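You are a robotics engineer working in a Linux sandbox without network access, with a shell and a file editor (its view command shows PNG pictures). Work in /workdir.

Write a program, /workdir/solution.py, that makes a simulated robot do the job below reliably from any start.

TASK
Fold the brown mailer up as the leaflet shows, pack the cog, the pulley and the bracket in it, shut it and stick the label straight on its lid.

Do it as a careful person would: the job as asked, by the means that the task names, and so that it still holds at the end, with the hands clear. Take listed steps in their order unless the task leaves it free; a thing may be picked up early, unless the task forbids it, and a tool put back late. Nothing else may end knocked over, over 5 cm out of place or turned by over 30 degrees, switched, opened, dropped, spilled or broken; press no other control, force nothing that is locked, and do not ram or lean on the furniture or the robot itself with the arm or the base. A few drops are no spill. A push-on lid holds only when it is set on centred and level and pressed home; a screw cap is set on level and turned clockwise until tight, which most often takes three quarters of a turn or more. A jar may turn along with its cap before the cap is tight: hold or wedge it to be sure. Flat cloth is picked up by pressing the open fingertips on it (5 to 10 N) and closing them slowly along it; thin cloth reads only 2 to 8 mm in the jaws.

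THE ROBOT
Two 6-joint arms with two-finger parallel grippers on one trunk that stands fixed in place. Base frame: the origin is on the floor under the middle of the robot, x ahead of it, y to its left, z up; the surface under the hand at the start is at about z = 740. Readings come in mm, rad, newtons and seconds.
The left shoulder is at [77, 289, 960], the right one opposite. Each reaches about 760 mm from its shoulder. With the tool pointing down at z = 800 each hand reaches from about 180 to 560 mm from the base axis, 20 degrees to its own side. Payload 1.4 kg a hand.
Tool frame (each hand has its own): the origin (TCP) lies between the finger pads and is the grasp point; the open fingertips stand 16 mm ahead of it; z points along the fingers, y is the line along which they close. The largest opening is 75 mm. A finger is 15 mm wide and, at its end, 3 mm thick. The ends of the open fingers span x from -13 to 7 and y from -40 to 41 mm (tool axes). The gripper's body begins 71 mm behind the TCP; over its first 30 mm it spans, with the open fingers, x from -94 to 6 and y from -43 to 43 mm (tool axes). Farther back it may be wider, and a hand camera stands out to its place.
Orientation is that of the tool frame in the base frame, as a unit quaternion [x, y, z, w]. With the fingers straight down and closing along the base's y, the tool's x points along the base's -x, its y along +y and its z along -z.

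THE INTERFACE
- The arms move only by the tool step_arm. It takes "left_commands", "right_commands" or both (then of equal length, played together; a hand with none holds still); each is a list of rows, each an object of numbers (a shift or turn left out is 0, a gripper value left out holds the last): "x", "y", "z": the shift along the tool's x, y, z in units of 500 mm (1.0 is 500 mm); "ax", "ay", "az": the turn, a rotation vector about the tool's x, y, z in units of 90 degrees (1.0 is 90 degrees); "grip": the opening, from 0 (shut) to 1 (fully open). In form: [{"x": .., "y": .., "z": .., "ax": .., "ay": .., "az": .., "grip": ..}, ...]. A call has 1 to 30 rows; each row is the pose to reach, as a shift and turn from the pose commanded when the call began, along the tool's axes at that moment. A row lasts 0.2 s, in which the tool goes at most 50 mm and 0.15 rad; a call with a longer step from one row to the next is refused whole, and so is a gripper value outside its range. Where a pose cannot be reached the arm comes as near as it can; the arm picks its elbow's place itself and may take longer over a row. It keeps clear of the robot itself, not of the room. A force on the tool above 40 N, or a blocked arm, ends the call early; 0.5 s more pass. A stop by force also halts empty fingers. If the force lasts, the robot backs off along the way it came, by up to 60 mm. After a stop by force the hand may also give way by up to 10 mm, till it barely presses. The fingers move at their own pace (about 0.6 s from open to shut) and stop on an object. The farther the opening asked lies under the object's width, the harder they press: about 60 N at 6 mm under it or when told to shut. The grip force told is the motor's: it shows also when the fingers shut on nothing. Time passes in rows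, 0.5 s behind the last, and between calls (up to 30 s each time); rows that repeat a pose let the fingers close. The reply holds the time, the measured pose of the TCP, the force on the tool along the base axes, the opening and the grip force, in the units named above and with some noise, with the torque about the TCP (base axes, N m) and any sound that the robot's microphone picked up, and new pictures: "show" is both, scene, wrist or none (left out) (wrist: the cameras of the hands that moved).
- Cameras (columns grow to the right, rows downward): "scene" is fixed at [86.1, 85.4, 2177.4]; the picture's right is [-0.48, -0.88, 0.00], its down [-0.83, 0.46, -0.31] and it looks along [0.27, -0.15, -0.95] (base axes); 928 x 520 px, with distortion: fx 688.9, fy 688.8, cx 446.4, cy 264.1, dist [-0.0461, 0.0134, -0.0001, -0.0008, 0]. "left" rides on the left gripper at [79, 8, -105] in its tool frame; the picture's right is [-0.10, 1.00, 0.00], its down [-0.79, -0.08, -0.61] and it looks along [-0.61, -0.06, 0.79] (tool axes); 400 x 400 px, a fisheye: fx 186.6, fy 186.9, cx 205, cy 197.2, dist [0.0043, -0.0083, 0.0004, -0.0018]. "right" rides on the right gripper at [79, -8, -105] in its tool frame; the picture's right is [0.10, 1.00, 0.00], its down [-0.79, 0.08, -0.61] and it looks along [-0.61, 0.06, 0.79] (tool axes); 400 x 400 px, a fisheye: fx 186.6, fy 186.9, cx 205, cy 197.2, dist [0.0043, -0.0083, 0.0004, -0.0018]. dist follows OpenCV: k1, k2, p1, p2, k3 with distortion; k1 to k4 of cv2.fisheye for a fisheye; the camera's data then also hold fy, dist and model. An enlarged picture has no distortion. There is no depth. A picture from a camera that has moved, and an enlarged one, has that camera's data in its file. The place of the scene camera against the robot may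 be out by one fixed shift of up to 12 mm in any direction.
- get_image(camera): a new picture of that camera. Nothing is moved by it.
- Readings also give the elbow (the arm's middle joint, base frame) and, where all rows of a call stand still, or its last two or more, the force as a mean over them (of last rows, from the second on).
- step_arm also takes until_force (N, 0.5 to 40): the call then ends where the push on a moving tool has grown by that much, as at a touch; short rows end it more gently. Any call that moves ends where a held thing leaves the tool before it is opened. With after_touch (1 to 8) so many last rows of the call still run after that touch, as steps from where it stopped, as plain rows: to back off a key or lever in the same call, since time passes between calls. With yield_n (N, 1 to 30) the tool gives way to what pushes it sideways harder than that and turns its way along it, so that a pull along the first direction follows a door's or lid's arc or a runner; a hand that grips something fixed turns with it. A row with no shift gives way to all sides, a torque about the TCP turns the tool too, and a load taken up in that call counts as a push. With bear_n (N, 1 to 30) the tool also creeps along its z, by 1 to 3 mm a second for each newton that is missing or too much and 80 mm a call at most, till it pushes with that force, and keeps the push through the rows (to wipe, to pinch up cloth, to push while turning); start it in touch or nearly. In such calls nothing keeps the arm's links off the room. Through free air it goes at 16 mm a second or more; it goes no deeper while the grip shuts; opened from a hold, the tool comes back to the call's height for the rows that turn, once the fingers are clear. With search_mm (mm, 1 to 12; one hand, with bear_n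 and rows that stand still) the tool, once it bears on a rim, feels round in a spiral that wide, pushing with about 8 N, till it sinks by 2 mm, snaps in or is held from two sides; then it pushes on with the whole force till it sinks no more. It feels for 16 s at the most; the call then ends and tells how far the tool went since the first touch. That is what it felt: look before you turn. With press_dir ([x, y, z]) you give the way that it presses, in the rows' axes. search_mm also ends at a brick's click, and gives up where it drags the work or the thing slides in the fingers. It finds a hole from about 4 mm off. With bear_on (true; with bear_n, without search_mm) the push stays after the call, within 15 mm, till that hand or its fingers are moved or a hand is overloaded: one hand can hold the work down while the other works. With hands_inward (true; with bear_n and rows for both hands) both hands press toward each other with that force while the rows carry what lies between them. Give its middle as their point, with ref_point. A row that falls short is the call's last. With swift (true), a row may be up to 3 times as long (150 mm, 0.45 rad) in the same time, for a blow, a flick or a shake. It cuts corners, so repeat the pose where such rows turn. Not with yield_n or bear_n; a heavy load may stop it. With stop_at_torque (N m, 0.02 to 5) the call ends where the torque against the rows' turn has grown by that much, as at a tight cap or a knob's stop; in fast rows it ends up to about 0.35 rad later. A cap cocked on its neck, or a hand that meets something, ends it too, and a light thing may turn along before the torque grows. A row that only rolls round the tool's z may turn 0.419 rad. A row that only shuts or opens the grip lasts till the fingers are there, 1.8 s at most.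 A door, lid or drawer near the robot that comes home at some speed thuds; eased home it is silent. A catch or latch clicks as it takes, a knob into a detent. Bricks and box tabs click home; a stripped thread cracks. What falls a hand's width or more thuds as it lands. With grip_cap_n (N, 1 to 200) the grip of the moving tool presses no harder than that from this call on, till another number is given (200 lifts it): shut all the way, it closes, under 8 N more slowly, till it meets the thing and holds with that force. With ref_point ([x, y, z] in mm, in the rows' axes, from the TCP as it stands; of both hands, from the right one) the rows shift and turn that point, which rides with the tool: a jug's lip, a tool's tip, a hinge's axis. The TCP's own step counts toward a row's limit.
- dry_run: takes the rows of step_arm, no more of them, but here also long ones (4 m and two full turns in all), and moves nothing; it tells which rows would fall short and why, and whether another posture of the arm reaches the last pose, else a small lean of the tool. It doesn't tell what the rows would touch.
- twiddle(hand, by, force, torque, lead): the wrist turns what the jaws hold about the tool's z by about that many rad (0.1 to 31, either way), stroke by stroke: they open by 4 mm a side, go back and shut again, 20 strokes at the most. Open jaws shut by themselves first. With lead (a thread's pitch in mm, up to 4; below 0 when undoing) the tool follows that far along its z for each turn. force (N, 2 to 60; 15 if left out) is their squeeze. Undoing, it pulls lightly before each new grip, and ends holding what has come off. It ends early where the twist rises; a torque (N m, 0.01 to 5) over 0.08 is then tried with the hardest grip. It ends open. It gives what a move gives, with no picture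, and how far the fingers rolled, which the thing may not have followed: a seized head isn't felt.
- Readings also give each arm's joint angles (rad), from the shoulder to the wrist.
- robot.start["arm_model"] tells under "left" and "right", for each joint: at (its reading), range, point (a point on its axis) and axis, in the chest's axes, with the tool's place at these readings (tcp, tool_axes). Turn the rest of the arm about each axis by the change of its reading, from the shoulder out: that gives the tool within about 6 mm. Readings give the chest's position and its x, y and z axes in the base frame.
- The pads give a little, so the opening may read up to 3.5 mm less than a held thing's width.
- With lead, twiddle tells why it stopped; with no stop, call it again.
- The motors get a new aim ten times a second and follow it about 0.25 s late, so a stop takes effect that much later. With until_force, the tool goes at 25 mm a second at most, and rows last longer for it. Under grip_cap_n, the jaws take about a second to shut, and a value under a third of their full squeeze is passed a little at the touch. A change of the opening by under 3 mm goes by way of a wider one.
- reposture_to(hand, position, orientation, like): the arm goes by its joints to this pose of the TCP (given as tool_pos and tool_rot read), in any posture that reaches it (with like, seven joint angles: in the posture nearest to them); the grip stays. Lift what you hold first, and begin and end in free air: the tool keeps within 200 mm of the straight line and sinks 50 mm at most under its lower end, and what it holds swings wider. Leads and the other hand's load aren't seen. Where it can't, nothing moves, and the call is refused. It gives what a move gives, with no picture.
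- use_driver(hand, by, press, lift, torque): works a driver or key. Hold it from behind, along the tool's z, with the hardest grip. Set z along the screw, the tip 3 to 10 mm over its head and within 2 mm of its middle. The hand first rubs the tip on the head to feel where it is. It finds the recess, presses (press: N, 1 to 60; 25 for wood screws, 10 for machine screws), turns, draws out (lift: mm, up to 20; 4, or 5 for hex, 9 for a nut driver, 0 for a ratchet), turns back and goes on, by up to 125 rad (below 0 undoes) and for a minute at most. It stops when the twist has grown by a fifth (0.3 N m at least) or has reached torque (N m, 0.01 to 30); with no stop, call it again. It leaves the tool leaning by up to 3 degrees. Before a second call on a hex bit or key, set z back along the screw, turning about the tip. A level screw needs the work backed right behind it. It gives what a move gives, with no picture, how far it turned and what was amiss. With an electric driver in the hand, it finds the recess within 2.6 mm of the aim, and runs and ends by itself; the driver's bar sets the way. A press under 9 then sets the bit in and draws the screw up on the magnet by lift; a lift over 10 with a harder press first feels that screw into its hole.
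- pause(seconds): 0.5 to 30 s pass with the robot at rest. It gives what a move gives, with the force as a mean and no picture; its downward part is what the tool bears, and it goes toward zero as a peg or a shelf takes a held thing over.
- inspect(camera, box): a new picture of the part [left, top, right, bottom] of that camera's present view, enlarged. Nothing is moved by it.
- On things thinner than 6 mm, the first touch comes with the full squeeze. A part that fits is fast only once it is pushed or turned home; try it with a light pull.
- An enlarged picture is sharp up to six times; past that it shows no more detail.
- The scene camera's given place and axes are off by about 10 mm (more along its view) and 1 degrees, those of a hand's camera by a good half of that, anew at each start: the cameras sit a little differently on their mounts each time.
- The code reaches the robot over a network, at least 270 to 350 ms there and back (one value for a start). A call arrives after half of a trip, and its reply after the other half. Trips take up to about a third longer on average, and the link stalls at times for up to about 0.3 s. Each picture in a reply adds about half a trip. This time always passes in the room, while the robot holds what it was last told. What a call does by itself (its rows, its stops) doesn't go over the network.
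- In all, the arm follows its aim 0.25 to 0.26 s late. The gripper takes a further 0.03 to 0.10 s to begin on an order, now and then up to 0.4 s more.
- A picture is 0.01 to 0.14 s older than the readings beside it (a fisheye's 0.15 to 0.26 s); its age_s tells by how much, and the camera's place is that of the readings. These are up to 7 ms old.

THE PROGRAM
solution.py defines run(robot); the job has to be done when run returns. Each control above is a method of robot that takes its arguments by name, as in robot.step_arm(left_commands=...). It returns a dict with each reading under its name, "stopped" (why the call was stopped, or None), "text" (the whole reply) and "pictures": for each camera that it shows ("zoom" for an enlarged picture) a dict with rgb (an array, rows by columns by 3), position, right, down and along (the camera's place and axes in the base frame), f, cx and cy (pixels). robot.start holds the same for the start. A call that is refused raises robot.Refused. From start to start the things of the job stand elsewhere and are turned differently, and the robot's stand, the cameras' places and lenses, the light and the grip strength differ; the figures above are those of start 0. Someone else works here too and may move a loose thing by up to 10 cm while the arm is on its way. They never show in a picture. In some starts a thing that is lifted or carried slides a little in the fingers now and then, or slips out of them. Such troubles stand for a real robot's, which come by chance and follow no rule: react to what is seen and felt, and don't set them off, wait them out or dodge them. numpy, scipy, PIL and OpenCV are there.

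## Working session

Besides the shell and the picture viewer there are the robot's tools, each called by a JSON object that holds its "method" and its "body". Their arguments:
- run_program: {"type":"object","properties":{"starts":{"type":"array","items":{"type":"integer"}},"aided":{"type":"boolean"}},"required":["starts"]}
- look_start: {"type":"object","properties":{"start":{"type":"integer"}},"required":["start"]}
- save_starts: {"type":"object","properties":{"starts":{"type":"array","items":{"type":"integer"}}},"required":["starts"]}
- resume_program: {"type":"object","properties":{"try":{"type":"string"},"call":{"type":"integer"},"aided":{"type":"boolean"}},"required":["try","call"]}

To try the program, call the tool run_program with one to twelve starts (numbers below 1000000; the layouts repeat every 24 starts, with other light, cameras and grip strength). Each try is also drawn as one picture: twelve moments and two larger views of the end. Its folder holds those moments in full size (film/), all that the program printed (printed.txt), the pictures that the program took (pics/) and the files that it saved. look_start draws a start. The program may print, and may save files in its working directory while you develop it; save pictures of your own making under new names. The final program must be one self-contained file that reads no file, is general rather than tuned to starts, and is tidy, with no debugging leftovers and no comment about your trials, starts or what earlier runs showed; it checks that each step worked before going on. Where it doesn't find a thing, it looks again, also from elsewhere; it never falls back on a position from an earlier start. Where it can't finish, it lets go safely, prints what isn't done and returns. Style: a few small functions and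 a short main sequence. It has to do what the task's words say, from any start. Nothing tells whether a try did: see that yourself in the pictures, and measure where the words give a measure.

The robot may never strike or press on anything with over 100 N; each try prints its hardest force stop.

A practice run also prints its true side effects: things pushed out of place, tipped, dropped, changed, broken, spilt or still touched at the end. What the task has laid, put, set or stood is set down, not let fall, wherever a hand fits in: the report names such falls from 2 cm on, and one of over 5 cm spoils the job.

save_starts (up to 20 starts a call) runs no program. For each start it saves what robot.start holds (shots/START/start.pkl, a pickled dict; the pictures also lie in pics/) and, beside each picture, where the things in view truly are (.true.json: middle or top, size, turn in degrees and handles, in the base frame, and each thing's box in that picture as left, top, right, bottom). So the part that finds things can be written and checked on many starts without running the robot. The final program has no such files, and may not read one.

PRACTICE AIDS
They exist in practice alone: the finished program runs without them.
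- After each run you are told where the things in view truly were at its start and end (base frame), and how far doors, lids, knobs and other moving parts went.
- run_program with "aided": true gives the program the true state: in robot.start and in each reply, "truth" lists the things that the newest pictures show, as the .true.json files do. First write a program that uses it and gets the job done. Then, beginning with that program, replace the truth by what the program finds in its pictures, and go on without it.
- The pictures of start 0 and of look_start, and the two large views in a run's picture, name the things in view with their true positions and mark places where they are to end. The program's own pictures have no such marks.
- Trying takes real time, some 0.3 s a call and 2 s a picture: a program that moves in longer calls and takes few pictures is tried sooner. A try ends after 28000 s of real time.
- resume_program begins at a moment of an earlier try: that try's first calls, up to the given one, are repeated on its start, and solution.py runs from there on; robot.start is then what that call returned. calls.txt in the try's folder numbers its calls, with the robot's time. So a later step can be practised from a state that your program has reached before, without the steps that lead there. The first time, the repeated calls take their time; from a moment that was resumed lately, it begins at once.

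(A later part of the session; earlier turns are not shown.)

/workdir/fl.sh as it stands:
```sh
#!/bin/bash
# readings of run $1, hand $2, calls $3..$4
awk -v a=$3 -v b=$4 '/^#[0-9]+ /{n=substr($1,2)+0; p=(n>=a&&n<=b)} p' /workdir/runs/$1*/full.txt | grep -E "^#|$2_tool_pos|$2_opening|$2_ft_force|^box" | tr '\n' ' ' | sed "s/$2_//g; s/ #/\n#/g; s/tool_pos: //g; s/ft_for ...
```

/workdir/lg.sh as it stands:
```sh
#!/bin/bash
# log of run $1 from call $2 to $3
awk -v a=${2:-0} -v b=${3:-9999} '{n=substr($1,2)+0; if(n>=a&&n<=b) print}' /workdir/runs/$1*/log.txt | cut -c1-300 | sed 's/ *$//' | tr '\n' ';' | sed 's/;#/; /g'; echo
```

{"method": "run_program", "body": {"starts": [30,33,34,48,51,53,60,61,62,63,64,65], "aided": true}}

```text
start 30: the program ran to its end; ended at 1011 s after 514 calls; force stops 0; side effects: none; picture: runs/091_start30/film.png
truly, at the start (base frame, mm): brown mailer middle [466.0, -8.0, 741.0], turned -113.0 degrees; cog middle [709.0, 154.0, 748.0], turned -139.0 degrees; brown mailer inside top [470.0, -9.0, 743.0], turned -113.0 degrees; pulley middle [354.0, 224.0, 748.0], turned 31.0 degrees; bracket middle [581.0, 324.0, 748.0], turned 96.0 degrees; label middle [558.0, -283.0, 815.0], turned -103.0 degrees; label feeder middle [600.0, -293.0, 777.0], turned -103.0 degrees; brown mailer right inner wall middle [386.0, -192.0, 741.0], turned to -0.0 degrees (shut 90.0, open 0.0); brown mailer right wall top middle [401.0, -159.0, 741.0], turned to -0.0 degrees (shut 90.0, open 0.0); brown mailer right outer wall middle [415.0, -125.0, 741.0], turned to -0.0 degrees (shut 90.0, open 0.0); brown mailer right back ear middle [498.0, -144.0, 741.0], turned to 0.0 degrees (shut 90.0, open 0.0); brown mailer right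 lid wing middle [579.0, -173.0, 741.0], turned to 0.0 degrees (shut 90.0, open 0.0)
truly, at the end (base frame, mm): brown mailer middle [395.0, 107.0, 741.0], turned -89.0 degrees; cog middle [404.0, 52.0, 751.0], turned -138.0 degrees; brown mailer inside top [399.0, 107.0, 743.0], turned -89.0 degrees; bracket middle [388.0, 160.0, 751.0], turned 104.0 degrees; label middle [397.0, 85.0, 809.0], turned -89.0 degrees
truly, parts that move: brown mailer right inner wall turns from 90 (shut) to 0 (open) degrees: -0 at the start, -0.1 to 116.7 on the way, 101.6 at the end; brown mailer right wall top turns from 90 (shut) to 0 (open) degrees: -0 at the start, -0 to 81.2 on the way, 77.7 at the end; brown mailer right outer wall turns from 90 (shut) to 0 (open) degrees: -0 at the start, -0.1 to 90.2 on the way, 89.7 at the end; brown mailer right back ear turns from 90 (shut) to 0 (open) degrees: 0 at the start, -16.2 to 151.7 on the way, 89.5 at the end; brown mailer right lid wing turns from 90 (shut) to 0 (open) degrees: 0 at the start, -1.1 to 165.5 on the way, 89.2 at the end; brown mailer left front ear turns from 90 (shut) to 0 (open) degrees: -0 at the start, -31.2 to 172 on the way, 89.4 at the end; brown mailer left outer wall turns from 90 (shut) to 0 (open) degrees: -0 at the start, -0.1 to 90.3 on the way, 89.6 at the end; brown mailer left wall top turns from 90 (shut) to 0 (open) degrees: -0 at the start, -0 to 92.7 on the way, 89.6 at the end

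start 33: the program ran to its end; ended at 1086 s after 541 calls; force stops 0; side effects: none; picture: runs/091_start33/film.png
truly, at the start (base frame, mm): brown mailer middle [455.0, 23.0, 741.0], turned -62.0 degrees; cog middle [456.0, 450.0, 748.0], turned -47.0 degrees; brown mailer inside top [458.0, 24.0, 743.0], turned -62.0 degrees; pulley middle [584.0, 287.0, 748.0], turned -107.0 degrees; bracket middle [723.0, 263.0, 748.0], turned 43.0 degrees; label middle [557.0, -295.0, 815.0], turned -97.0 degrees; brown mailer left inner wall middle [362.0, 201.0, 741.0], turned to -0.0 degrees (shut 90.0, open 0.0); brown mailer left wall top middle [379.0, 169.0, 741.0], turned to -0.0 degrees (shut 90.0, open 0.0); brown mailer left outer wall middle [396.0, 136.0, 741.0], turned to -0.0 degrees (shut 90.0, open 0.0); brown mailer left back ear middle [477.0, 161.0, 741.0], turned to 0.0 degrees (shut 90.0, open 0.0); brown mailer left front ear middle [328.0, 84.0, 741.0], turned to -0.0 degrees (shut 90.0, open 0.0); brown mailer left lid wing middle [555.0, 195.0, 741.0], turned to 0.0 degrees (shut 90.0, open 0.0); brown mailer front wall middle [379.0, -17.0, 741.0], turned to 0.0 degrees (shut 90.0, open 0.0); brown mailer back wall middle [531.0, 62.0, 741.0], turned to -0.0 degrees (shut 90.0, open 0.0); brown mailer right front ear middle [432.0, -116.0, 741.0], turned to -0.0 degrees (shut 90.0, open 0.0); brown mailer lid middle [605.0, 101.0, 741.0], turned to -0.0 degrees (shut 90.0, open 0.0)
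truly, at the end (base frame, mm): brown mailer middle [414.0, 118.0, 741.0], turned -91.0 degrees; cog middle [421.0, 66.0, 751.0], turned -75.0 degrees; brown mailer inside top [418.0, 118.0, 743.0], turned -91.0 degrees; pulley middle [429.0, 116.0, 751.0], turned -106.0 degrees; bracket middle [437.0, 173.0, 751.0], turned -80.0 degrees; label middle [412.0, 99.0, 809.0], turned -90.0 degrees; brown mailer left wall top middle [415.0, 208.0, 810.0], turned to 89.0 degrees (shut 90.0, open 0.0); brown mailer left front ear middle [383.0, 209.0, 776.0], turned to 89.4 degrees (shut 90.0, open 0.0)
truly, parts that move: brown mailer left inner wall turns from 90 (shut) to 0 (open) degrees: -0 at the start, -0 to 119.9 on the way, 90.4 at the end; brown mailer left wall top turns from 90 (shut) to 0 (open) degrees: -0 at the start, -0 to 93.2 on the way, 89 at the end; brown mailer left outer wall turns from 90 (shut) to 0 (open) degrees: -0 at the start, -0.2 to 90.3 on the way, 89.6 at the end; brown mailer left back ear turns from 90 (shut) to 0 (open) degrees: 0 at the start, -6.7 to 153.4 on the way, 89.5 at the end; brown mailer left front ear turns from 90 (shut) to 0 (open) degrees: -0 at the start, -33 to 172 on the way, 89.4 at the end; brown mailer left lid wing turns from 90 (shut) to 0 (open) degrees: 0 at the start, -1.5 to 165.4 on the way, 89.1 at the end; brown mailer front wall turns from 90 (shut) to 0 (open) degrees: 0 at the start, 0 to 149.2 on the way, 84.3 at the end; brown mailer back wall turns from 90 (shut) to 0 (open) degrees: -0 at the start, -0.3 to 144.9 on the way, 91.1 at the end

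start 34: the program ran to its end; ended at 385 s after 244 calls; force stops 0; side effects: post box lid is still touched; picture: runs/091_start34/film.png
truly, at the start (base frame, mm): brown mailer middle [452.0, 72.0, 741.0], turned -108.0 degrees; cog middle [636.0, 287.0, 748.0], turned -150.0 degrees; brown mailer inside top [456.0, 71.0, 743.0], turned -108.0 degrees; pulley middle [670.0, 410.0, 748.0], turned -4.0 degrees; bracket middle [719.0, 119.0, 748.0], turned 103.0 degrees; label middle [551.0, -453.0, 815.0], turned -78.0 degrees; brown mailer right inner wall middle [391.0, -120.0, 741.0], turned to -0.0 degrees (shut 90.0, open 0.0); brown mailer right wall top middle [402.0, -85.0, 741.0], turned to -0.0 degrees (shut 90.0, open 0.0); brown mailer right front ear middle [338.0, -10.0, 741.0], turned to -0.0 degrees (shut 90.0, open 0.0); brown mailer left front ear middle [406.0, 205.0, 741.0], turned to -0.0 degrees (shut 90.0, open 0.0); brown mailer right outer wall middle [413.0, -50.0, 741.0], turned to -0.0 degrees (shut 90.0, open 0.0); brown mailer front wall middle [371.0, 98.0, 741.0], turned to 0.0 degrees (shut 90.0, open 0.0); brown mailer right back ear middle [498.0, -61.0, 741.0], turned to 0.0 degrees (shut 90.0, open 0.0); brown mailer left outer wall middle [490.0, 193.0, 741.0], turned to -0.0 degrees (shut 90.0, open 0.0); brown mailer left wall top middle [502.0, 229.0, 741.0], turned to -0.0 degrees (shut 90.0, open 0.0); brown mailer left inner wall middle [513.0, 264.0, 741.0], turned to -0.0 degrees (shut 90.0, open 0.0)
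truly, at the end (base frame, mm): brown mailer middle [433.0, 28.0, 768.0], turned -92.0 degrees; cog middle [579.0, 383.0, 748.0], turned -142.0 degrees; brown mailer inside top [437.0, 28.0, 767.0], turned -92.0 degrees; pulley middle [670.0, 410.0, 748.0], turned -4.0 degrees; bracket middle [472.0, 384.0, 748.0], turned 101.0 degrees; label middle [551.0, -453.0, 815.0], turned -78.0 degrees; brown mailer left inner wall middle [453.0, 219.0, 790.0], turned to 32.2 degrees (shut 90.0, open 0.0); brown mailer right lid wing middle [591.0, -86.0, 742.0], turned to 1.5 degrees (shut 90.0, open 0.0); brown mailer right back ear middle [506.0, -88.0, 742.0], turned to 0.3 degrees (shut 90.0, open 0.0); brown mailer back wall middle [512.0, 25.0, 742.0], turned to 27.5 degrees (shut 90.0, open 0.0); brown mailer lid middle [596.0, 21.0, 741.0], turned to 1.5 degrees (shut 90.0, open 0.0); brown mailer left wall top middle [441.0, 193.0, 769.0], turned to 12.7 degrees (shut 90.0, open 0.0); brown mailer left outer wall middle [439.0, 156.0, 768.0], turned to 0.1 degrees (shut 90.0, open 0.0); brown mailer left back ear middle [515.0, 137.0, 742.0], turned to -0.2 degrees (shut 90.0, open 0.0); brown mailer right outer wall middle [428.0, -99.0, 768.0], turned to 0.4 degrees (shut 90.0, open 0.0); brown mailer tuck flap middle [676.0, 18.0, 742.0], turned to 0.5 degrees (shut 90.0, open 0.0)
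truly, parts that move: brown mailer right inner wall turns from 90 (shut) to 0 (open) degrees: -0 at the start, -0 to 60.6 on the way, 30 at the end; brown mailer right wall top turns from 90 (shut) to 0 (open) degrees: -0 at the start, -0 to 36 on the way, 14.2 at the end; brown mailer right front ear turns from 90 (shut) to 0 (open) degrees: -0 at the start, -0 to 0.5 on the way, 0.5 at the end; brown mailer left front ear turns from 90 (shut) to 0 (open) degrees: -0 at the start, -0.2 to 0.1 on the way, 0.1 at the end; brown mailer right outer wall turns from 90 (shut) to 0 (open) degrees: -0 at the start, -0.1 to 1.5 on the way, 0.4 at the end; brown mailer front wall turns from 90 (shut) to 0 (open) degrees: 0 at the start, 0 to 48.2 on the way, 21.5 at the end; brown mailer right back ear turns from 90 (shut) to 0 (open) degrees: 0 at the start, -0.1 to 0.3 on the way, 0.3 at the end; brown mailer left outer wall turns from 90 (shut) to 0 (open) degrees: -0 at the start, -8 to 9.9 on the way, 0.1 at the end

start 48: the program ran to its end; ended at 1057 s after 528 calls; force stops 1, the hardest at 40 N; side effects: none; picture: runs/091_start48/film.png
truly, at the start (base frame, mm): brown mailer middle [445.0, -136.0, 741.0], turned -81.0 degrees; cog middle [510.0, 370.0, 748.0], turned 41.0 degrees; brown mailer inside top [449.0, -136.0, 743.0], turned -81.0 degrees; pulley middle [349.0, 250.0, 748.0], turned -14.0 degrees; bracket middle [406.0, 326.0, 748.0], turned 146.0 degrees; label middle [429.0, -450.0, 815.0], turned -106.0 degrees; brown mailer left inner wall middle [413.0, 62.0, 741.0], turned to -0.0 degrees (shut 90.0, open 0.0); label feeder middle [470.0, -462.0, 777.0], turned -106.0 degrees; brown mailer left wall top middle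 [419.0, 26.0, 741.0], turned to -0.0 degrees (shut 90.0, open 0.0); brown mailer left front ear middle [344.0, -39.0, 741.0], turned to -0.0 degrees (shut 90.0, open 0.0); brown mailer left outer wall middle [425.0, -11.0, 741.0], turned to -0.0 degrees (shut 90.0, open 0.0); brown mailer right front ear middle [381.0, -261.0, 741.0], turned to -0.0 degrees (shut 90.0, open 0.0); brown mailer right inner wall middle [478.0, -335.0, 741.0], turned to -0.0 degrees (shut 90.0, open 0.0); brown mailer right wall top middle [472.0, -299.0, 741.0], turned to -0.0 degrees (shut 90.0, open 0.0); brown mailer left back ear middle [510.0, -12.0, 741.0], turned to 0.0 degrees (shut 90.0, open 0.0); brown mailer right outer wall middle [466.0, -262.0, 741.0], turned to -0.0 degrees (shut 90.0, open 0.0)
truly, at the end (base frame, mm): brown mailer middle [416.0, 24.0, 741.0], turned -91.0 degrees; cog middle [426.0, -30.0, 751.0], turned 8.0 degrees; brown mailer inside top [420.0, 24.0, 743.0], turned -91.0 degrees; pulley middle [432.0, 23.0, 751.0], turned -4.0 degrees; bracket middle [425.0, 77.0, 751.0], turned 85.0 degrees; label middle [415.0, 2.0, 809.0], turned -89.0 degrees; label feeder middle [470.0, -462.0, 777.0], turned -106.0 degrees
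truly, parts that move: brown mailer left inner wall turns from 90 (shut) to 0 (open) degrees: -0 at the start, -0 to 115.8 on the way, 89.8 at the end; brown mailer left wall top turns from 90 (shut) to 0 (open) degrees: -0 at the start, -0 to 93.6 on the way, 89.6 at the end; brown mailer left front ear turns from 90 (shut) to 0 (open) degrees: -0 at the start, -32.2 to 172 on the way, 89.4 at the end; brown mailer left outer wall turns from 90 (shut) to 0 (open) degrees: -0 at the start, -1.4 to 90.1 on the way, 89.6 at the end; brown mailer right front ear turns from 90 (shut) to 0 (open) degrees: -0 at the start, -32.2 to 172 on the way, 89.5 at the end; brown mailer right inner wall turns from 90 (shut) to 0 (open) degrees: -0 at the start, -0.1 to 119 on the way, 100 at the end; brown mailer right wall top turns from 90 (shut) to 0 (open) degrees: -0 at the start, -0 to 81.8 on the way, 79.3 at the end; brown mailer left back ear turns from 90 (shut) to 0 (open) degrees: 0 at the start, -7.6 to 149.9 on the way, 89.5 at the end

start 51: the program ran to its end; ended at 1101 s after 543 calls; force stops 0; side effects: none; picture: runs/091_start51/film.png
truly, at the start (base frame, mm): brown mailer middle [515.0, 59.0, 741.0], turned 132.0 degrees; cog middle [479.0, 294.0, 748.0], turned 91.0 degrees; brown mailer inside top [512.0, 56.0, 743.0], turned 132.0 degrees; pulley middle [322.0, 489.0, 748.0], turned 100.0 degrees; bracket middle [592.0, 302.0, 748.0], turned 154.0 degrees; label middle [358.0, -309.0, 815.0], turned -75.0 degrees; label feeder middle [399.0, -298.0, 777.0], turned -75.0 degrees; brown mailer right inner wall middle [380.0, 208.0, 741.0], turned to -0.0 degrees (shut 90.0, open 0.0); brown mailer right wall top middle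 [404.0, 181.0, 741.0], turned to -0.0 degrees (shut 90.0, open 0.0); brown mailer right outer wall middle [429.0, 153.0, 741.0], turned to -0.0 degrees (shut 90.0, open 0.0); brown mailer right front ear middle [501.0, 199.0, 741.0], turned to -0.0 degrees (shut 90.0, open 0.0); brown mailer right back ear middle [377.0, 86.0, 741.0], turned to 0.0 degrees (shut 90.0, open 0.0); brown mailer tuck flap middle [330.0, -109.0, 741.0], turned to -0.0 degrees (shut 90.0, open 0.0); brown mailer right lid wing middle [318.0, 24.0, 741.0], turned to 0.0 degrees (shut 90.0, open 0.0); brown mailer front wall middle [578.0, 116.0, 741.0], turned to 0.0 degrees (shut 90.0, open 0.0); brown mailer left lid wing middle [462.0, -134.0, 741.0], turned to 0.0 degrees (shut 90.0, open 0.0)
truly, at the end (base frame, mm): brown mailer middle [419.0, 113.0, 741.0], turned -90.0 degrees; cog middle [427.0, 58.0, 751.0], turned 85.0 degrees; brown mailer inside top [423.0, 113.0, 743.0], turned -90.0 degrees; bracket middle [411.0, 164.0, 751.0], turned 98.0 degrees; label middle [422.0, 91.0, 809.0], turned -90.0 degrees; label feeder middle [399.0, -298.0, 777.0], turned -75.0 degrees; brown mailer left wall top middle [419.0, 204.0, 810.0], turned to 88.9 degrees (shut 90.0, open 0.0)
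truly, parts that move: brown mailer right inner wall turns from 90 (shut) to 0 (open) degrees: -0 at the start, -0.1 to 118.5 on the way, 96.2 at the end; brown mailer right wall top turns from 90 (shut) to 0 (open) degrees: -0 at the start, -0 to 87.2 on the way, 83.1 at the end; brown mailer right outer wall turns from 90 (shut) to 0 (open) degrees: -0 at the start, -0.1 to 90 on the way, 89.6 at the end; brown mailer right front ear turns from 90 (shut) to 0 (open) degrees: -0 at the start, -35.9 to 172 on the way, 89.5 at the end; brown mailer right back ear turns from 90 (shut) to 0 (open) degrees: 0 at the start, -17.1 to 142.9 on the way, 89.5 at the end; brown mailer tuck flap turns from 90 (shut) to 0 (open) degrees: -0 at the start, -0 to 123.2 on the way, 88.1 at the end; brown mailer right lid wing turns from 90 (shut) to 0 (open) degrees: 0 at the start, -1.1 to 165.7 on the way, 89.2 at the end; brown mailer front wall turns from 90 (shut) to 0 (open) degrees: 0 at the start, 0 to 149.8 on the way, 88.2 at the end

start 53: the program ran to its end; ended at 1027 s after 510 calls; force stops 0; side effects: none; picture: runs/091_start53/film.png
truly, at the start (base frame, mm): brown mailer middle [427.0, 176.0, 741.0], turned -114.0 degrees; cog middle [339.0, 399.0, 748.0], turned 60.0 degrees; brown mailer inside top [430.0, 174.0, 743.0], turned -114.0 degrees; pulley middle [293.0, 308.0, 748.0], turned -72.0 degrees; bracket middle [265.0, 411.0, 748.0], turned -67.0 degrees; label middle [478.0, -354.0, 815.0], turned -72.0 degrees; brown mailer right inner wall middle [344.0, -8.0, 741.0], turned to -0.0 degrees (shut 90.0, open 0.0); brown mailer right wall top middle [359.0, 26.0, 741.0], turned to -0.0 degrees (shut 90.0, open 0.0);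 brown mailer right front ear middle [304.0, 107.0, 741.0], turned to -0.0 degrees (shut 90.0, open 0.0); brown mailer front wall middle [349.0, 211.0, 741.0], turned to 0.0 degrees (shut 90.0, open 0.0); brown mailer right outer wall middle [375.0, 60.0, 741.0], turned to -0.0 degrees (shut 90.0, open 0.0); brown mailer left front ear middle [396.0, 313.0, 741.0], turned to -0.0 degrees (shut 90.0, open 0.0); brown mailer right back ear middle [457.0, 39.0, 741.0], turned to 0.0 degrees (shut 90.0, open 0.0); brown mailer left outer wall middle [479.0, 292.0, 741.0], turned to -0.0 degrees (shut 90.0, open 0.0); brown mailer left wall top middle [494.0, 327.0, 741.0], turned to -0.0 degrees (shut 90.0, open 0.0); brown mailer left inner wall middle [509.0, 360.0, 741.0], turned to -0.0 degrees (shut 90.0, open 0.0)
truly, at the end (base frame, mm): brown mailer middle [405.0, 65.0, 741.0], turned -91.0 degrees; cog middle [413.0, 9.0, 751.0], turned -1.0 degrees; brown mailer inside top [409.0, 65.0, 743.0], turned -91.0 degrees; pulley middle [427.0, 60.0, 751.0], turned -134.0 degrees; bracket middle [439.0, 117.0, 751.0], turned -86.0 degrees; label middle [406.0, 42.0, 809.0], turned -92.0 degrees
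truly, parts that move: brown mailer right inner wall turns from 90 (shut) to 0 (open) degrees: -0 at the start, -0 to 117.6 on the way, 97.9 at the end; brown mailer right wall top turns from 90 (shut) to 0 (open) degrees: -0 at the start, -0 to 85 on the way, 81.4 at the end; brown mailer right front ear turns from 90 (shut) to 0 (open) degrees: -0 at the start, -27.4 to 172 on the way, 89.6 at the end; brown mailer front wall turns from 90 (shut) to 0 (open) degrees: 0 at the start, 0 to 147.2 on the way, 85.9 at the end; brown mailer right outer wall turns from 90 (shut) to 0 (open) degrees: -0 at the start, -0.1 to 90.4 on the way, 89.7 at the end; brown mailer left front ear turns from 90 (shut) to 0 (open) degrees: -0 at the start, -27.4 to 172 on the way, 89.4 at the end; brown mailer right back ear turns from 90 (shut) to 0 (open) degrees: 0 at the start, -18 to 152.1 on the way, 89.5 at the end; brown mailer left outer wall turns from 90 (shut) to 0 (open) degrees: -0 at the start, -1 to 90.3 on the way, 89.6 at the end

start 60: the program ran to its end; ended at 1031 s after 529 calls; force stops 0; side effects: none; picture: runs/091_start60/film.png
truly, at the start (base frame, mm): brown mailer middle [514.0, -51.0, 741.0], turned 88.0 degrees; cog middle [449.0, 238.0, 748.0], turned 11.0 degrees; brown mailer inside top [510.0, -51.0, 743.0], turned 88.0 degrees; pulley middle [515.0, 289.0, 748.0], turned -12.0 degrees; bracket middle [366.0, 318.0, 748.0], turned 96.0 degrees; label middle [650.0, -249.0, 815.0], turned -82.0 degrees; brown mailer right lid wing middle [349.0, 61.0, 741.0], turned to 0.0 degrees (shut 90.0, open 0.0); brown mailer right back ear middle [434.0, 64.0, 741.0], turned to 0.0 degrees (shut 90.0, open 0.0); brown mailer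 right inner wall middle [520.0, 150.0, 741.0], turned to -0.0 degrees (shut 90.0, open 0.0); brown mailer right wall top middle [519.0, 114.0, 741.0], turned to -0.0 degrees (shut 90.0, open 0.0); brown mailer right outer wall middle [518.0, 76.0, 741.0], turned to -0.0 degrees (shut 90.0, open 0.0); brown mailer lid middle [345.0, -46.0, 741.0], turned to -0.0 degrees (shut 90.0, open 0.0); brown mailer tuck flap middle [265.0, -43.0, 741.0], turned to -0.0 degrees (shut 90.0, open 0.0); brown mailer back wall middle [428.0, -48.0, 741.0], turned to -0.0 degrees (shut 90.0, open 0.0); brown mailer right front ear middle [602.0, 59.0, 741.0], turned to -0.0 degrees (shut 90.0, open 0.0); brown mailer left lid wing middle [342.0, -153.0, 741.0], turned to 0.0 degrees (shut 90.0, open 0.0)
truly, at the end (base frame, mm): brown mailer middle [438.0, 19.0, 741.0], turned -91.0 degrees; cog middle [448.0, -36.0, 751.0], turned 15.0 degrees; brown mailer inside top [442.0, 19.0, 743.0], turned -91.0 degrees; pulley middle [453.0, 18.0, 751.0], turned -37.0 degrees; bracket middle [438.0, 70.0, 751.0], turned 99.0 degrees; label middle [439.0, -2.0, 809.0], turned -90.0 degrees
truly, parts that move: brown mailer right lid wing turns from 90 (shut) to 0 (open) degrees: 0 at the start, -1.8 to 165.3 on the way, 89.2 at the end; brown mailer right back ear turns from 90 (shut) to 0 (open) degrees: 0 at the start, -16.4 to 151.1 on the way, 89.5 at the end; brown mailer right inner wall turns from 90 (shut) to 0 (open) degrees: -0 at the start, -0 to 116 on the way, 101.1 at the end; brown mailer right wall top turns from 90 (shut) to 0 (open) degrees: -0 at the start, -0 to 80.9 on the way, 78.2 at the end; brown mailer right outer wall turns from 90 (shut) to 0 (open) degrees: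 -0 at the start, -0.1 to 90.4 on the way, 89.7 at the end; brown mailer lid turns from 90 (shut) to 0 (open) degrees: -0 at the start, -2.7 to 91.8 on the way, 91.5 at the end; brown mailer tuck flap turns from 90 (shut) to 0 (open) degrees: -0 at the start, -0.1 to 122.2 on the way, 88 at the end; brown mailer back wall turns from 90 (shut) to 0 (open) degrees: -0 at the start, -0.3 to 144.9 on the way, 91.1 at the end

start 61: the program ran to its end; ended at 1045 s after 545 calls; force stops 0; side effects: none; picture: runs/091_start61/film.png
truly, at the start (base frame, mm): brown mailer middle [449.0, 54.0, 741.0], turned 170.0 degrees; cog middle [214.0, 297.0, 748.0], turned -83.0 degrees; brown mailer inside top [448.0, 50.0, 743.0], turned 170.0 degrees; pulley middle [497.0, 253.0, 748.0], turned 46.0 degrees; bracket middle [240.0, 381.0, 748.0], turned 137.0 degrees; label middle [438.0, -410.0, 815.0], turned -90.0 degrees; brown mailer right lid wing middle [315.0, -94.0, 741.0], turned to 0.0 degrees (shut 90.0, open 0.0); brown mailer right back ear middle [324.0, -10.0, 741.0], turned to 0.0 degrees (shut 90.0, open 0.0); brown mailer right wall top middle [287.0, 82.0, 741.0], turned to -0.0 degrees (shut 90.0, open 0.0); brown mailer right outer wall middle [323.0, 76.0, 741.0], turned to -0.0 degrees (shut 90.0, open 0.0); brown mailer right inner wall middle [251.0, 89.0, 741.0], turned to -0.0 degrees (shut 90.0, open 0.0); brown mailer lid middle [420.0, -113.0, 741.0], turned to -0.0 degrees (shut 90.0, open 0.0); brown mailer back wall middle [434.0, -31.0, 741.0], turned to -0.0 degrees (shut 90.0, open 0.0); brown mailer tuck flap middle [406.0, -192.0, 741.0], turned to -0.0 degrees (shut 90.0, open 0.0); brown mailer right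 front ear middle [353.0, 156.0, 741.0], turned to -0.0 degrees (shut 90.0, open 0.0); brown mailer front wall middle [464.0, 138.0, 741.0], turned to 0.0 degrees (shut 90.0, open 0.0)
truly, at the end (base frame, mm): brown mailer middle [403.0, 30.0, 741.0], turned -89.0 degrees; cog middle [407.0, -23.0, 751.0], turned -99.0 degrees; brown mailer inside top [407.0, 30.0, 743.0], turned -89.0 degrees; pulley middle [415.0, 31.0, 751.0], turned 46.0 degrees; bracket middle [397.0, 83.0, 751.0], turned 104.0 degrees; label middle [405.0, 10.0, 809.0], turned -89.0 degrees; label feeder middle [481.0, -410.0, 777.0], turned -90.0 degrees
truly, parts that move: brown mailer right lid wing turns from 90 (shut) to 0 (open) degrees: 0 at the start, -0.9 to 166.5 on the way, 89.2 at the end; brown mailer right back ear turns from 90 (shut) to 0 (open) degrees: 0 at the start, -18 to 147.4 on the way, 89.5 at the end; brown mailer right wall top turns from 90 (shut) to 0 (open) degrees: -0 at the start, -0 to 82 on the way, 77.8 at the end; brown mailer right outer wall turns from 90 (shut) to 0 (open) degrees: -0 at the start, -0.1 to 90.3 on the way, 89.7 at the end; brown mailer right inner wall turns from 90 (shut) to 0 (open) degrees: -0 at the start, -0 to 123.8 on the way, 101.5 at the end; brown mailer lid turns from 90 (shut) to 0 (open) degrees: -0 at the start, -3 to 91.5 on the way, 91.5 at the end; brown mailer back wall turns from 90 (shut) to 0 (open) degrees: -0 at the start, -1 to 145 on the way, 91.1 at the end; brown mailer tuck flap turns from 90 (shut) to 0 (open) degrees: -0 at the start, -0 to 122.4 on the way, 88.1 at the end

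start 62: the program ran to its end; ended at 1052 s after 534 calls; force stops 0; side effects: none; picture: runs/091_start62/film.png
truly, at the start (base frame, mm): brown mailer middle [342.0, 29.0, 741.0], turned -108.0 degrees; cog middle [511.0, 156.0, 748.0], turned -55.0 degrees; brown mailer inside top [346.0, 28.0, 743.0], turned -108.0 degrees; pulley middle [432.0, 298.0, 748.0], turned 138.0 degrees; bracket middle [541.0, 264.0, 748.0], turned -125.0 degrees; label middle [510.0, -414.0, 815.0], turned -96.0 degrees; brown mailer right front ear middle [227.0, -51.0, 741.0], turned to -0.0 degrees (shut 90.0, open 0.0); brown mailer right outer wall middle [302.0, -92.0, 741.0], turned to -0.0 degrees (shut 90.0, open 0.0); brown mailer right wall top middle [290.0, -127.0, 741.0], turned to -0.0 degrees (shut 90.0, open 0.0); brown mailer right inner wall middle [279.0, -162.0, 741.0], turned to -0.0 degrees (shut 90.0, open 0.0); brown mailer front wall middle [262.0, 56.0, 741.0], turned to 0.0 degrees (shut 90.0, open 0.0); brown mailer right back ear middle [387.0, -104.0, 741.0], turned to 0.0 degrees (shut 90.0, open 0.0); brown mailer back wall middle [424.0, 2.0, 741.0], turned to -0.0 degrees (shut 90.0, open 0.0); brown mailer right lid wing middle [469.0, -126.0, 741.0], turned to 0.0 degrees (shut 90.0, open 0.0); brown mailer left front ear middle [298.0, 163.0, 741.0], turned to -0.0 degrees (shut 90.0, open 0.0); brown mailer left outer wall middle [383.0, 150.0, 741.0], turned to -0.0 degrees (shut 90.0, open 0.0)
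truly, at the end (base frame, mm): brown mailer middle [400.0, 25.0, 741.0], turned -90.0 degrees; cog middle [409.0, -33.0, 751.0], turned -57.0 degrees; brown mailer inside top [404.0, 25.0, 743.0], turned -90.0 degrees; pulley middle [415.0, 23.0, 751.0], turned 134.0 degrees; bracket middle [422.0, 81.0, 751.0], turned -69.0 degrees; label middle [400.0, 4.0, 809.0], turned -90.0 degrees; label feeder middle [552.0, -419.0, 777.0], turned -96.0 degrees
truly, parts that move: brown mailer right front ear turns from 90 (shut) to 0 (open) degrees: -0 at the start, -30.9 to 172 on the way, 89.6 at the end; brown mailer right outer wall turns from 90 (shut) to 0 (open) degrees: -0 at the start, -0.1 to 90 on the way, 89.7 at the end; brown mailer right wall top turns from 90 (shut) to 0 (open) degrees: -0 at the start, -0 to 81.4 on the way, 77.8 at the end; brown mailer right inner wall turns from 90 (shut) to 0 (open) degrees: -0 at the start, -0 to 109.1 on the way, 101.4 at the end; brown mailer front wall turns from 90 (shut) to 0 (open) degrees: 0 at the start, 0 to 148.4 on the way, 84.2 at the end; brown mailer right back ear turns from 90 (shut) to 0 (open) degrees: 0 at the start, -17.3 to 149.3 on the way, 89.5 at the end; brown mailer back wall turns from 90 (shut) to 0 (open) degrees: -0 at the start, -0.3 to 145.2 on the way, 91.1 at the end; brown mailer right lid wing turns from 90 (shut) to 0 (open) degrees: 0 at the start, -0.6 to 166.6 on the way, 89.2 at the end

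start 63: the program ran to its end; ended at 1022 s after 514 calls; force stops 0; side effects: none; picture: runs/091_start63/film.png
truly, at the start (base frame, mm): brown mailer middle [440.0, 84.0, 741.0], turned 75.0 degrees; cog middle [484.0, 491.0, 748.0], turned 59.0 degrees; brown mailer inside top [437.0, 85.0, 743.0], turned 75.0 degrees; pulley middle [593.0, 281.0, 748.0], turned 159.0 degrees; bracket middle [434.0, 369.0, 748.0], turned -175.0 degrees; label middle [543.0, -345.0, 815.0], turned -90.0 degrees; brown mailer right lid wing middle [306.0, 232.0, 741.0], turned to 0.0 degrees (shut 90.0, open 0.0); brown mailer right back ear middle [389.0, 215.0, 741.0], turned to 0.0 degrees (shut 90.0, open 0.0); brown mailer left back ear middle [329.0, -2.0, 741.0], turned to 0.0 degrees (shut 90.0, open 0.0); brown mailer left lid wing middle [249.0, 26.0, 741.0], turned to 0.0 degrees (shut 90.0, open 0.0); brown mailer left wall top middle [397.0, -75.0, 741.0], turned to -0.0 degrees (shut 90.0, open 0.0); brown mailer lid middle [277.0, 129.0, 741.0], turned to -0.0 degrees (shut 90.0, open 0.0); brown mailer right wall top middle [484.0, 243.0, 741.0], turned to -0.0 degrees (shut 90.0, open 0.0); brown mailer left inner wall middle [387.0, -110.0, 741.0], turned to -0.0 degrees (shut 90.0, open 0.0); brown mailer right inner wall middle [494.0, 278.0, 741.0], turned to -0.0 degrees (shut 90.0, open 0.0); brown mailer left outer wall middle [406.0, -39.0, 741.0], turned to -0.0 degrees (shut 90.0, open 0.0)
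truly, at the end (base frame, mm): brown mailer middle [419.0, 60.0, 741.0], turned -90.0 degrees; cog middle [426.0, 4.0, 751.0], turned 16.0 degrees; brown mailer inside top [423.0, 60.0, 743.0], turned -90.0 degrees; pulley middle [433.0, 58.0, 751.0], turned 162.0 degrees; bracket middle [416.0, 114.0, 751.0], turned 96.0 degrees; label middle [543.0, -345.0, 815.0], turned -90.0 degrees; brown mailer right wall top middle [419.0, -30.0, 810.0], turned to 77.2 degrees (shut 90.0, open 0.0); brown mailer right front ear middle [390.0, -30.0, 774.0], turned to 89.5 degrees (shut 90.0, open 0.0); brown mailer right lid wing middle [417.0, -22.0, 793.0], turned to 89.3 degrees (shut 90.0, open 0.0); brown mailer right outer wall middle [419.0, -33.0, 776.0], turned to 89.7 degrees (shut 90.0, open 0.0); brown mailer right inner wall middle [419.0, -26.0, 778.0], turned to 102.0 degrees (shut 90.0, open 0.0); brown mailer right back ear middle [448.0, -30.0, 774.0], turned to 89.5 degrees (shut 90.0, open 0.0); brown mailer left lid wing middle [421.0, 166.0, 826.0], turned to -20.0 degrees (shut 90.0, open 0.0); brown mailer tuck flap middle [370.0, 60.0, 795.0], turned to 98.6 degrees (shut 90.0, open 0.0); brown mailer lid middle [420.0, 60.0, 818.0], turned to 79.7 degrees (shut 90.0, open 0.0); brown mailer front wall middle [367.0, 60.0, 775.0], turned to 89.3 degrees (shut 90.0, open 0.0)
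truly, parts that move: brown mailer right lid wing turns from 90 (shut) to 0 (open) degrees: 0 at the start, -1.3 to 168.5 on the way, 89.3 at the end; brown mailer right back ear turns from 90 (shut) to 0 (open) degrees: 0 at the start, -16 to 145.7 on the way, 89.5 at the end; brown mailer left back ear turns from 90 (shut) to 0 (open) degrees: 0 at the start, -5.7 to 149.2 on the way, 89.5 at the end; brown mailer left lid wing turns from 90 (shut) to 0 (open) degrees: 0 at the start, -20.1 to 28.6 on the way, -20 at the end; brown mailer left wall top turns from 90 (shut) to 0 (open) degrees: -0 at the start, -0 to 95 on the way, 94.9 at the end; brown mailer lid turns from 90 (shut) to 0 (open) degrees: -0 at the start, -2.9 to 89 on the way, 79.7 at the end; brown mailer right wall top turns from 90 (shut) to 0 (open) degrees: -0 at the start, -0 to 81.1 on the way, 77.2 at the end; brown mailer left inner wall turns from 90 (shut) to 0 (open) degrees: -0 at the start, -0.1 to 119.8 on the way, 89.3 at the end

start 64: the program ran to its end; ended at 994 s after 500 calls; force stops 0; side effects: none; picture: runs/091_start64/film.png
truly, at the start (base frame, mm): brown mailer middle [458.0, 58.0, 741.0], turned -92.0 degrees; cog middle [418.0, 403.0, 748.0], turned 28.0 degrees; brown mailer inside top [462.0, 58.0, 743.0], turned -92.0 degrees; pulley middle [625.0, 269.0, 748.0], turned -12.0 degrees; bracket middle [310.0, 348.0, 748.0], turned 162.0 degrees; label middle [567.0, -311.0, 815.0], turned -91.0 degrees; brown mailer right front ear middle [371.0, -51.0, 741.0], turned to -0.0 degrees (shut 90.0, open 0.0); brown mailer front wall middle [373.0, 61.0, 741.0], turned to 0.0 degrees (shut 90.0, open 0.0); brown mailer right outer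 wall middle [454.0, -69.0, 741.0], turned to -0.0 degrees (shut 90.0, open 0.0); brown mailer right wall top middle [453.0, -106.0, 741.0], turned to -0.0 degrees (shut 90.0, open 0.0); brown mailer left front ear middle [378.0, 174.0, 741.0], turned to -0.0 degrees (shut 90.0, open 0.0); brown mailer right inner wall middle [452.0, -143.0, 741.0], turned to -0.0 degrees (shut 90.0, open 0.0); brown mailer left inner wall middle [465.0, 259.0, 741.0], turned to -0.0 degrees (shut 90.0, open 0.0); brown mailer left wall top middle [464.0, 223.0, 741.0], turned to -0.0 degrees (shut 90.0, open 0.0); brown mailer left outer wall middle [463.0, 186.0, 741.0], turned to -0.0 degrees (shut 90.0, open 0.0); brown mailer right back ear middle [539.0, -57.0, 741.0], turned to 0.0 degrees (shut 90.0, open 0.0)
truly, at the end (base frame, mm): brown mailer middle [416.0, 85.0, 741.0], turned -89.0 degrees; cog middle [424.0, 25.0, 751.0], turned 40.0 degrees; brown mailer inside top [420.0, 85.0, 743.0], turned -89.0 degrees; pulley middle [434.0, 83.0, 751.0], turned -13.0 degrees; bracket middle [420.0, 139.0, 751.0], turned 102.0 degrees; label middle [418.0, 64.0, 809.0], turned -89.0 degrees
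truly, parts that move: brown mailer right front ear turns from 90 (shut) to 0 (open) degrees: -0 at the start, -30.9 to 172 on the way, 89.4 at the end; brown mailer front wall turns from 90 (shut) to 0 (open) degrees: 0 at the start, 0 to 148.4 on the way, 85.4 at the end; brown mailer right outer wall turns from 90 (shut) to 0 (open) degrees: -0 at the start, -0.1 to 90.3 on the way, 89.7 at the end; brown mailer right wall top turns from 90 (shut) to 0 (open) degrees: -0 at the start, -0 to 82.3 on the way, 79.3 at the end; brown mailer left front ear turns from 90 (shut) to 0 (open) degrees: -0 at the start, -30.9 to 172 on the way, 89.4 at the end; brown mailer right inner wall turns from 90 (shut) to 0 (open) degrees: -0 at the start, -0.1 to 117.9 on the way, 100 at the end; brown mailer left inner wall turns from 90 (shut) to 0 (open) degrees: -0 at the start, -0 to 120.3 on the way, 89.9 at the end; brown mailer left wall top turns from 90 (shut) to 0 (open) degrees: -0 at the start, -0 to 93.7 on the way, 89.5 at the end

start 65: the program ran to its end; ended at 765 s after 402 calls; force stops 0; side effects: none; picture: runs/091_start65/film.png
truly, at the start (base frame, mm): brown mailer middle [487.0, -11.0, 741.0], turned 135.0 degrees; cog middle [646.0, 313.0, 748.0], turned 61.0 degrees; brown mailer inside top [484.0, -14.0, 743.0], turned 135.0 degrees; pulley middle [651.0, 72.0, 748.0], turned -144.0 degrees; bracket middle [528.0, 234.0, 748.0], turned 118.0 degrees; label middle [559.0, -288.0, 815.0], turned -113.0 degrees; brown mailer right lid wing middle [292.0, -55.0, 741.0], turned to 0.0 degrees (shut 90.0, open 0.0); brown mailer lid middle [367.0, -131.0, 741.0], turned to -0.0 degrees (shut 90.0, open 0.0); brown mailer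 right back ear middle [348.0, 9.0, 741.0], turned to 0.0 degrees (shut 90.0, open 0.0); brown mailer tuck flap middle [310.0, -188.0, 741.0], turned to -0.0 degrees (shut 90.0, open 0.0); brown mailer back wall middle [426.0, -72.0, 741.0], turned to -0.0 degrees (shut 90.0, open 0.0); brown mailer right outer wall middle [397.0, 79.0, 741.0], turned to -0.0 degrees (shut 90.0, open 0.0); brown mailer right wall top middle [370.0, 105.0, 741.0], turned to -0.0 degrees (shut 90.0, open 0.0); brown mailer right inner wall middle [345.0, 131.0, 741.0], turned to -0.0 degrees (shut 90.0, open 0.0); brown mailer left lid wing middle [443.0, -207.0, 741.0], turned to 0.0 degrees (shut 90.0, open 0.0); brown mailer left back ear middle [507.0, -151.0, 741.0], turned to 0.0 degrees (shut 90.0, open 0.0)
truly, at the end (base frame, mm): brown mailer middle [373.0, -117.0, 741.0], turned -58.0 degrees; cog middle [405.0, 51.0, 748.0], turned 47.0 degrees; brown mailer inside top [376.0, -115.0, 743.0], turned -58.0 degrees; pulley middle [506.0, 442.0, 748.0], turned -111.0 degrees; bracket middle [584.0, 405.0, 748.0], turned 106.0 degrees; label middle [559.0, -288.0, 815.0], turned -113.0 degrees
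truly, parts that move: brown mailer right lid wing turns from 90 (shut) to 0 (open) degrees: 0 at the start, -1.5 to 0.7 on the way, -1 at the end; brown mailer lid turns from 90 (shut) to 0 (open) degrees: -0 at the start, -0.2 to 6.5 on the way, 1.2 at the end; brown mailer right back ear turns from 90 (shut) to 0 (open) degrees: 0 at the start, -16.9 to 149.5 on the way, 89.5 at the end; brown mailer tuck flap turns from 90 (shut) to 0 (open) degrees: -0 at the start, -0 to 3 on the way, 1.3 at the end; brown mailer back wall turns from 90 (shut) to 0 (open) degrees: -0 at the start, -0.4 to 145.1 on the way, 90.2 at the end; brown mailer right outer wall turns from 90 (shut) to 0 (open) degrees: -0 at the start, -0.1 to 89.9 on the way, 89.7 at the end; brown mailer right wall top turns from 90 (shut) to 0 (open) degrees: -0 at the start, -0.1 to 80.6 on the way, 79.5 at the end; brown mailer right inner wall turns from 90 (shut) to 0 (open) degrees: -0 at the start, -0.1 to 114.3 on the way, 99.8 at the end
```

```bash
cd /workdir; for r in 30 61 62; do awk '/^#[0-9]+ /{n=$1} /click/{printf "%s CLICK; ", n} /^box/{s="";for(i=1;i<=NF;i++) if($i~/^(RT|RI)=/) s=s" "$i; if(s!=p && s~/RT=[5-9][0-9]/ && s~/RI/) {printf "%s%s; ", n, s; p=s}}' runs/091_start$r/full.txt; echo; grep "==" runs/091_start$r/log.txt | tr '\n' ' '; echo; done; ./lg.sh 091_start34 205 250; ./lg.sh 091_start63 430 520; ./lg.sh 091_start65 370 410
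```

```text
#310 RI=109 RT=69; #311 RI=102 RT=77; #312 CLICK; #312 RI=99 RT=81; #313 RI=98 RT=81; #323 RI=99 RT=81; #324 RI=99 RT=80; #341 RI=100 RT=80; #351 CLICK; #357 RI=100 RT=79; #432 RI=101 RT=79; #438 RI=101 RT=78; #490 RI=102 RT=78; 
#53 == survey #199 == lay_out #250 == crease_walls #278 == raise_walls #317 == right_side #360 == left_side #415 == pack #451 == fold_flaps #470 == shut_lid #514 == stick_label 
#341 RI=120 RT=56; #342 RI=109 RT=70; #343 CLICK; #343 RI=99 RT=82; #344 RI=97 RT=82; #350 RI=98 RT=82; #355 RI=98 RT=81; #356 RI=99 RT=80; #382 CLICK; #469 RI=101 RT=78; #528 RI=102 RT=78; 
#54 == survey #224 == lay_out #281 == crease_walls #309 == raise_walls #348 == right_side #391 == left_side #446 == pack #482 == fold_flaps #501 == shut_lid #545 == stick_label 
#328 RI=109 RT=67; #329 RI=102 RT=77; #330 CLICK; #330 RI=99 RT=81; #331 RI=98 RT=81; #342 RI=99 RT=80; #369 CLICK; #375 RI=100 RT=80; #449 RI=100 RT=79; #455 RI=101 RT=79; #456 RI=101 RT=78; 
#53 == survey #206 == lay_out #268 == crease_walls #296 == raise_walls #335 == right_side #378 == left_side #432 == pack #468 == fold_flaps #490 == shut_lid #534 == stick_label 
#206 lift_flap   0.71; 216 start_walls RI=30 RT=14  0.74; 220 lift_flap   0.72; 244 FAIL main:46 crease_walls steps:100 start_walls steps:17 regrip arm:21 require arm.Failed: the side flap slipped from the fingers;
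#432 fold_flaps   !RI-13; 437 fold_flaps Z=2 front=87 tilt=2 yaw=-91 ERR (0.5 -2 0); 443 fold_tuck Z=0 back=85 front=85 tilt=0 tuck=116; 449 fold_wing LI=89 LT=90 RT=78 RW=90 X=421 back=87; 456 fold_flaps RI=101 X=419 tuck=52  !RT+17 !RI-13; 464 fold_wing LW=18 RW=89 X=411 Y=59 Z=4 back=91 front=90 tilt=4 yaw=-88 ERR (1.1 -3.6 0.1) !RT+18 !RI-14 !LW+107 !back+5; 467 fold_flaps Z=0 tilt=0  !LW+110 !RT+16 !RI-16; 467 == fold_flaps; 470 steady   !RT+15 !RI-16 !LW+113; 473 STOP row 12 (left hand): the held thing left the tool; 475 tucked (-1.4 -1.3 0.1) 38 LT=95 LW=13 X=413 lid=73 tuck=103; 476 STOP row 1 (left hand): the held thing left the tool; 488 shut_lid* LW=-19 X=415 lid=78 tuck=99 ERR (-1.3 -1.9 0.2) !RI-16 !LW+150 !tuck-63; 493 steady  ERR (0.5 -1.9 0.2) !RI-17 !tuck-63 0.63; 502 shut_lid* X=417 lid=80  !RI-17 !LW+151 !tuck-51; 505 steady  ERR (1.7 -1.5 0.2) !RI-17 !lid+6 !tuck-39; 514 shut_lid* X=419 yaw=-90  !RI-18 !LW+151; 514 FAIL shut:120 shut_lid arm:27 attempts arm.Failed: the lid does not stay shut;
#377 left_side LI=85 LO=90 LT=94 X=400 Y=101 back=90 yaw=-94; 377 == left_side; 378 pack; 380 found cog (-0.7 -3.3) 0.9; 382 found pulley (-0.1 -3.8) 0.93; 387 close look cog ((0 3) 0) 0.89; 388 grasped 41 43; 400 extra look 0.23 0.43; 402 extra look 0.43 0.21; 402 pack LW=2 X=373 Y=-117 lid=1 yaw=-58 ERR (-170 139 -36) 0.43; 402 FAIL parts:199 pack lab:23 look fold:154 look arm:21 require arm.Failed: the mailer is not to be seen as it should be;
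```

```bash
cd /workdir; for d in runs/09[01]_*; do awk '/click/{c=1} /^box/{for(i=1;i<=NF;i++) {if($i~/^RT=/) r=$i; if($i~/^LT=/) l=$i; if($i~/^front=/) f=$i}; if(c){k++; printf "%s %s ", (k==1?r:l), f; c=0}} END{if(k) printf "-> %s %s %s | ", r,l,f}' $d/full.txt; done; echo; ./fl.sh 091_start62 right 327 332 150;  ./fl.sh 091_start62 left 366 371 150; grep -B1 -A1 click runs/091_start62/full.txt | cut -c1-200; grep -E "right_tool_rot" runs/091_start62/full.txt | sed -n '1p' >/dev/null; awk '/^#[0-9]+ /{n=substr($1,2)+0} (n==330&&/right_tool_rot/)||(n==369&&/left_tool_rot/)' runs/091_start62/full.txt
```

```text
RT=81 front=81 LT=94 front=90 -> RT=78 LT=90 front=89 | RT=82 front=82 LT=94 front=89 -> RT=79 LT=90 front=87 | RT=82 front=89 LT=92 front=90 -> RT=80 LT=88 front=88 | RT=82 front=81 LT=88 front=90 -> RT=79 LT=89 front=89 | RT=82 front=82 LT=94 front=90 -> RT=82 LT=93 front=90 | RT=85 front=82 LT=93 front=90 -> RT=82 LT=90 front=89 | RT=81 front=81 LT=92 front=90 -> RT=80 LT=90 front=87 | RT=81 front=81 LT=93 front=90 -> RT=78 LT=90 front=88 | RT=81 front=82 LT=92 front=90 -> RT=78 LT=89 front=84 | RT=81 front=82 LT=92 front=90 -> RT=79 LT=90 front=88 | RT=87 front=83 LT=92 front=90 -> RT=83 LT=89 front=88 | RT=84 front=90 LT=93 front=91 -> RT=81 LT=89 front=86 | RT=81 front=81 LT=94 front=90 -> RT=78 LT=90 front=87 | RT=82 front=82 LT=94 front=90 -> RT=78 LT=88 front=89 | RT=81 front=84 LT=93 front=90 -> RT=78 LT=90 front=84 | RT=80 front=81 LT=95 front=89 -> RT=77 LT=95 front=89 | RT=82 front=82 LT=94 front=90 -> RT=79 LT=90 front=85 | RT=80 front=82 LT=94 front=91 -> RT=80 LT=94 front=90 | 
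#327 {'left_commands': 10} [411.7, -51.6, 769.8] F [-0.7, 0.6, 8.4] o 46.1 box[398, 25, 742] -90 t0 back=90 lid=3 RBE=89 RFE=89 RI=106 RO=88 RT=38 RW=
#328 {10} [412.3, -62.7, 767.1] F [1.6, 2.3, 9.2] o 14.8 box[395, 31, 744] -88 t2 back=90 lid=2 RBE=90 RFE=90 RI=109 RO=90 RT=67 RW=-1 tuck=2
#329 {7} [410.2, -65.9, 764.6] F [-0.3, 1.8, 15.0] o 11.9 box[396, 30, 745] -89 t2 back=91 lid=2 RBE=90 RFE=89 RI=102 RO=90 RT=77 RW=-1 tuck=2
#330 {7} [409.1, -67.2, 762.9] F [0.4, 0.3, 21.5] o 9.7 box[396, 29, 744] -89 t1 back=91 lid=2 RBE=90 RFE=90 RI=99 RO=90 RT=81 RW=-1 tuck=2
#331 {5} [412.5, -63.3, 766.3] F [0.2, 0.5, 5.4] o 13.7 box[396, 29, 744] -89 t2 back=91 lid=2 RBE=90 RFE=90 RI=98 RO=90 RT=81 RW=-1 tuck=2
#332 {'left_commands': 11} [412.4, -63.5, 766.2] F [-0.5, 1.0, 5.2] o 13.7 box[396, 29, 744] -89 t2 back=91 front=82 lid=2 RBE=90 RFE=90 RI=98 RO=90 R
#366 {'right_commands': 10} [413.9, 100.2, 767.1] F [-2.8, 1.2, 10.1] o 46.1 box[401, 24, 741] -90 t0 back=90 front=90 LBE=89 LFE=89 LI=113 LO=89 LT=3
#367 {10} [415.9, 110.2, 765.6] F [0.8, -1.2, 11.8] o 12.2 box[399, 17, 743] -92 t1 back=90 LBE=90 LFE=90 LI=120 LO=90 LT=56 LW=-1 lid=2 tuck=2
#368 {7} [414.4, 112.3, 763.0] F [-0.4, -2.0, 18.5] o 11.5 box[399, 17, 744] -92 t2 back=90 LBE=90 LFE=90 LI=108 LO=90 LT=70 LW=-1 lid=2 tuck=2
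#369 {7} [412.5, 114.9, 759.4] F [0.6, -1.7, 20.4] o 10.1 box[399, 18, 745] -92 t2 back=90 LBE=90 LFE=90 LI=87 LO=90 LT=93 LW=-1 lid=2 tuck=2
#370 {5} [416.2, 113.0, 762.8] F [1.1, -0.2, 3.6] o 14.0 box[399, 18, 748] -92 t4 back=90 LBE=90 LFE=90 LI=86 LO=90 LT=93 LW=-1 lid=2 tuck=2
#371 {'right_commands': 11} [415.7, 113.0, 762.5] F [1.1, -0.8, 4.0] o 14.0 box[399, 18, 748] -92 t4 back=90 front=90 LBE=90 LFE=90 LI=86 LO=90 LT=93 
chest axes: [[1.0, 0.0, 0.0002], [0.0, 1.0, -0.0001], [-0.0002, 0.0001, 1.0]]
heard: click
box[396, 29, 744] -89 t1 back=91 lid=2 RBE=90 RFE=90 RI=99 RO=90 RT=81 RW=-1 tuck=2
--
chest axes: [[1.0, 0.0, 0.0002], [0.0, 1.0, 0.0001], [-0.0002, -0.0001, 1.0]]
heard: click
box[399, 18, 745] -92 t2 back=90 LBE=90 LFE=90 LI=87 LO=90 LT=93 LW=-1 lid=2 tuck=2
right_tool_rot: [-0.01, 0.938, -0.001, 0.347]
left_tool_rot: [-0.004, 0.94, -0.011, 0.341]
```

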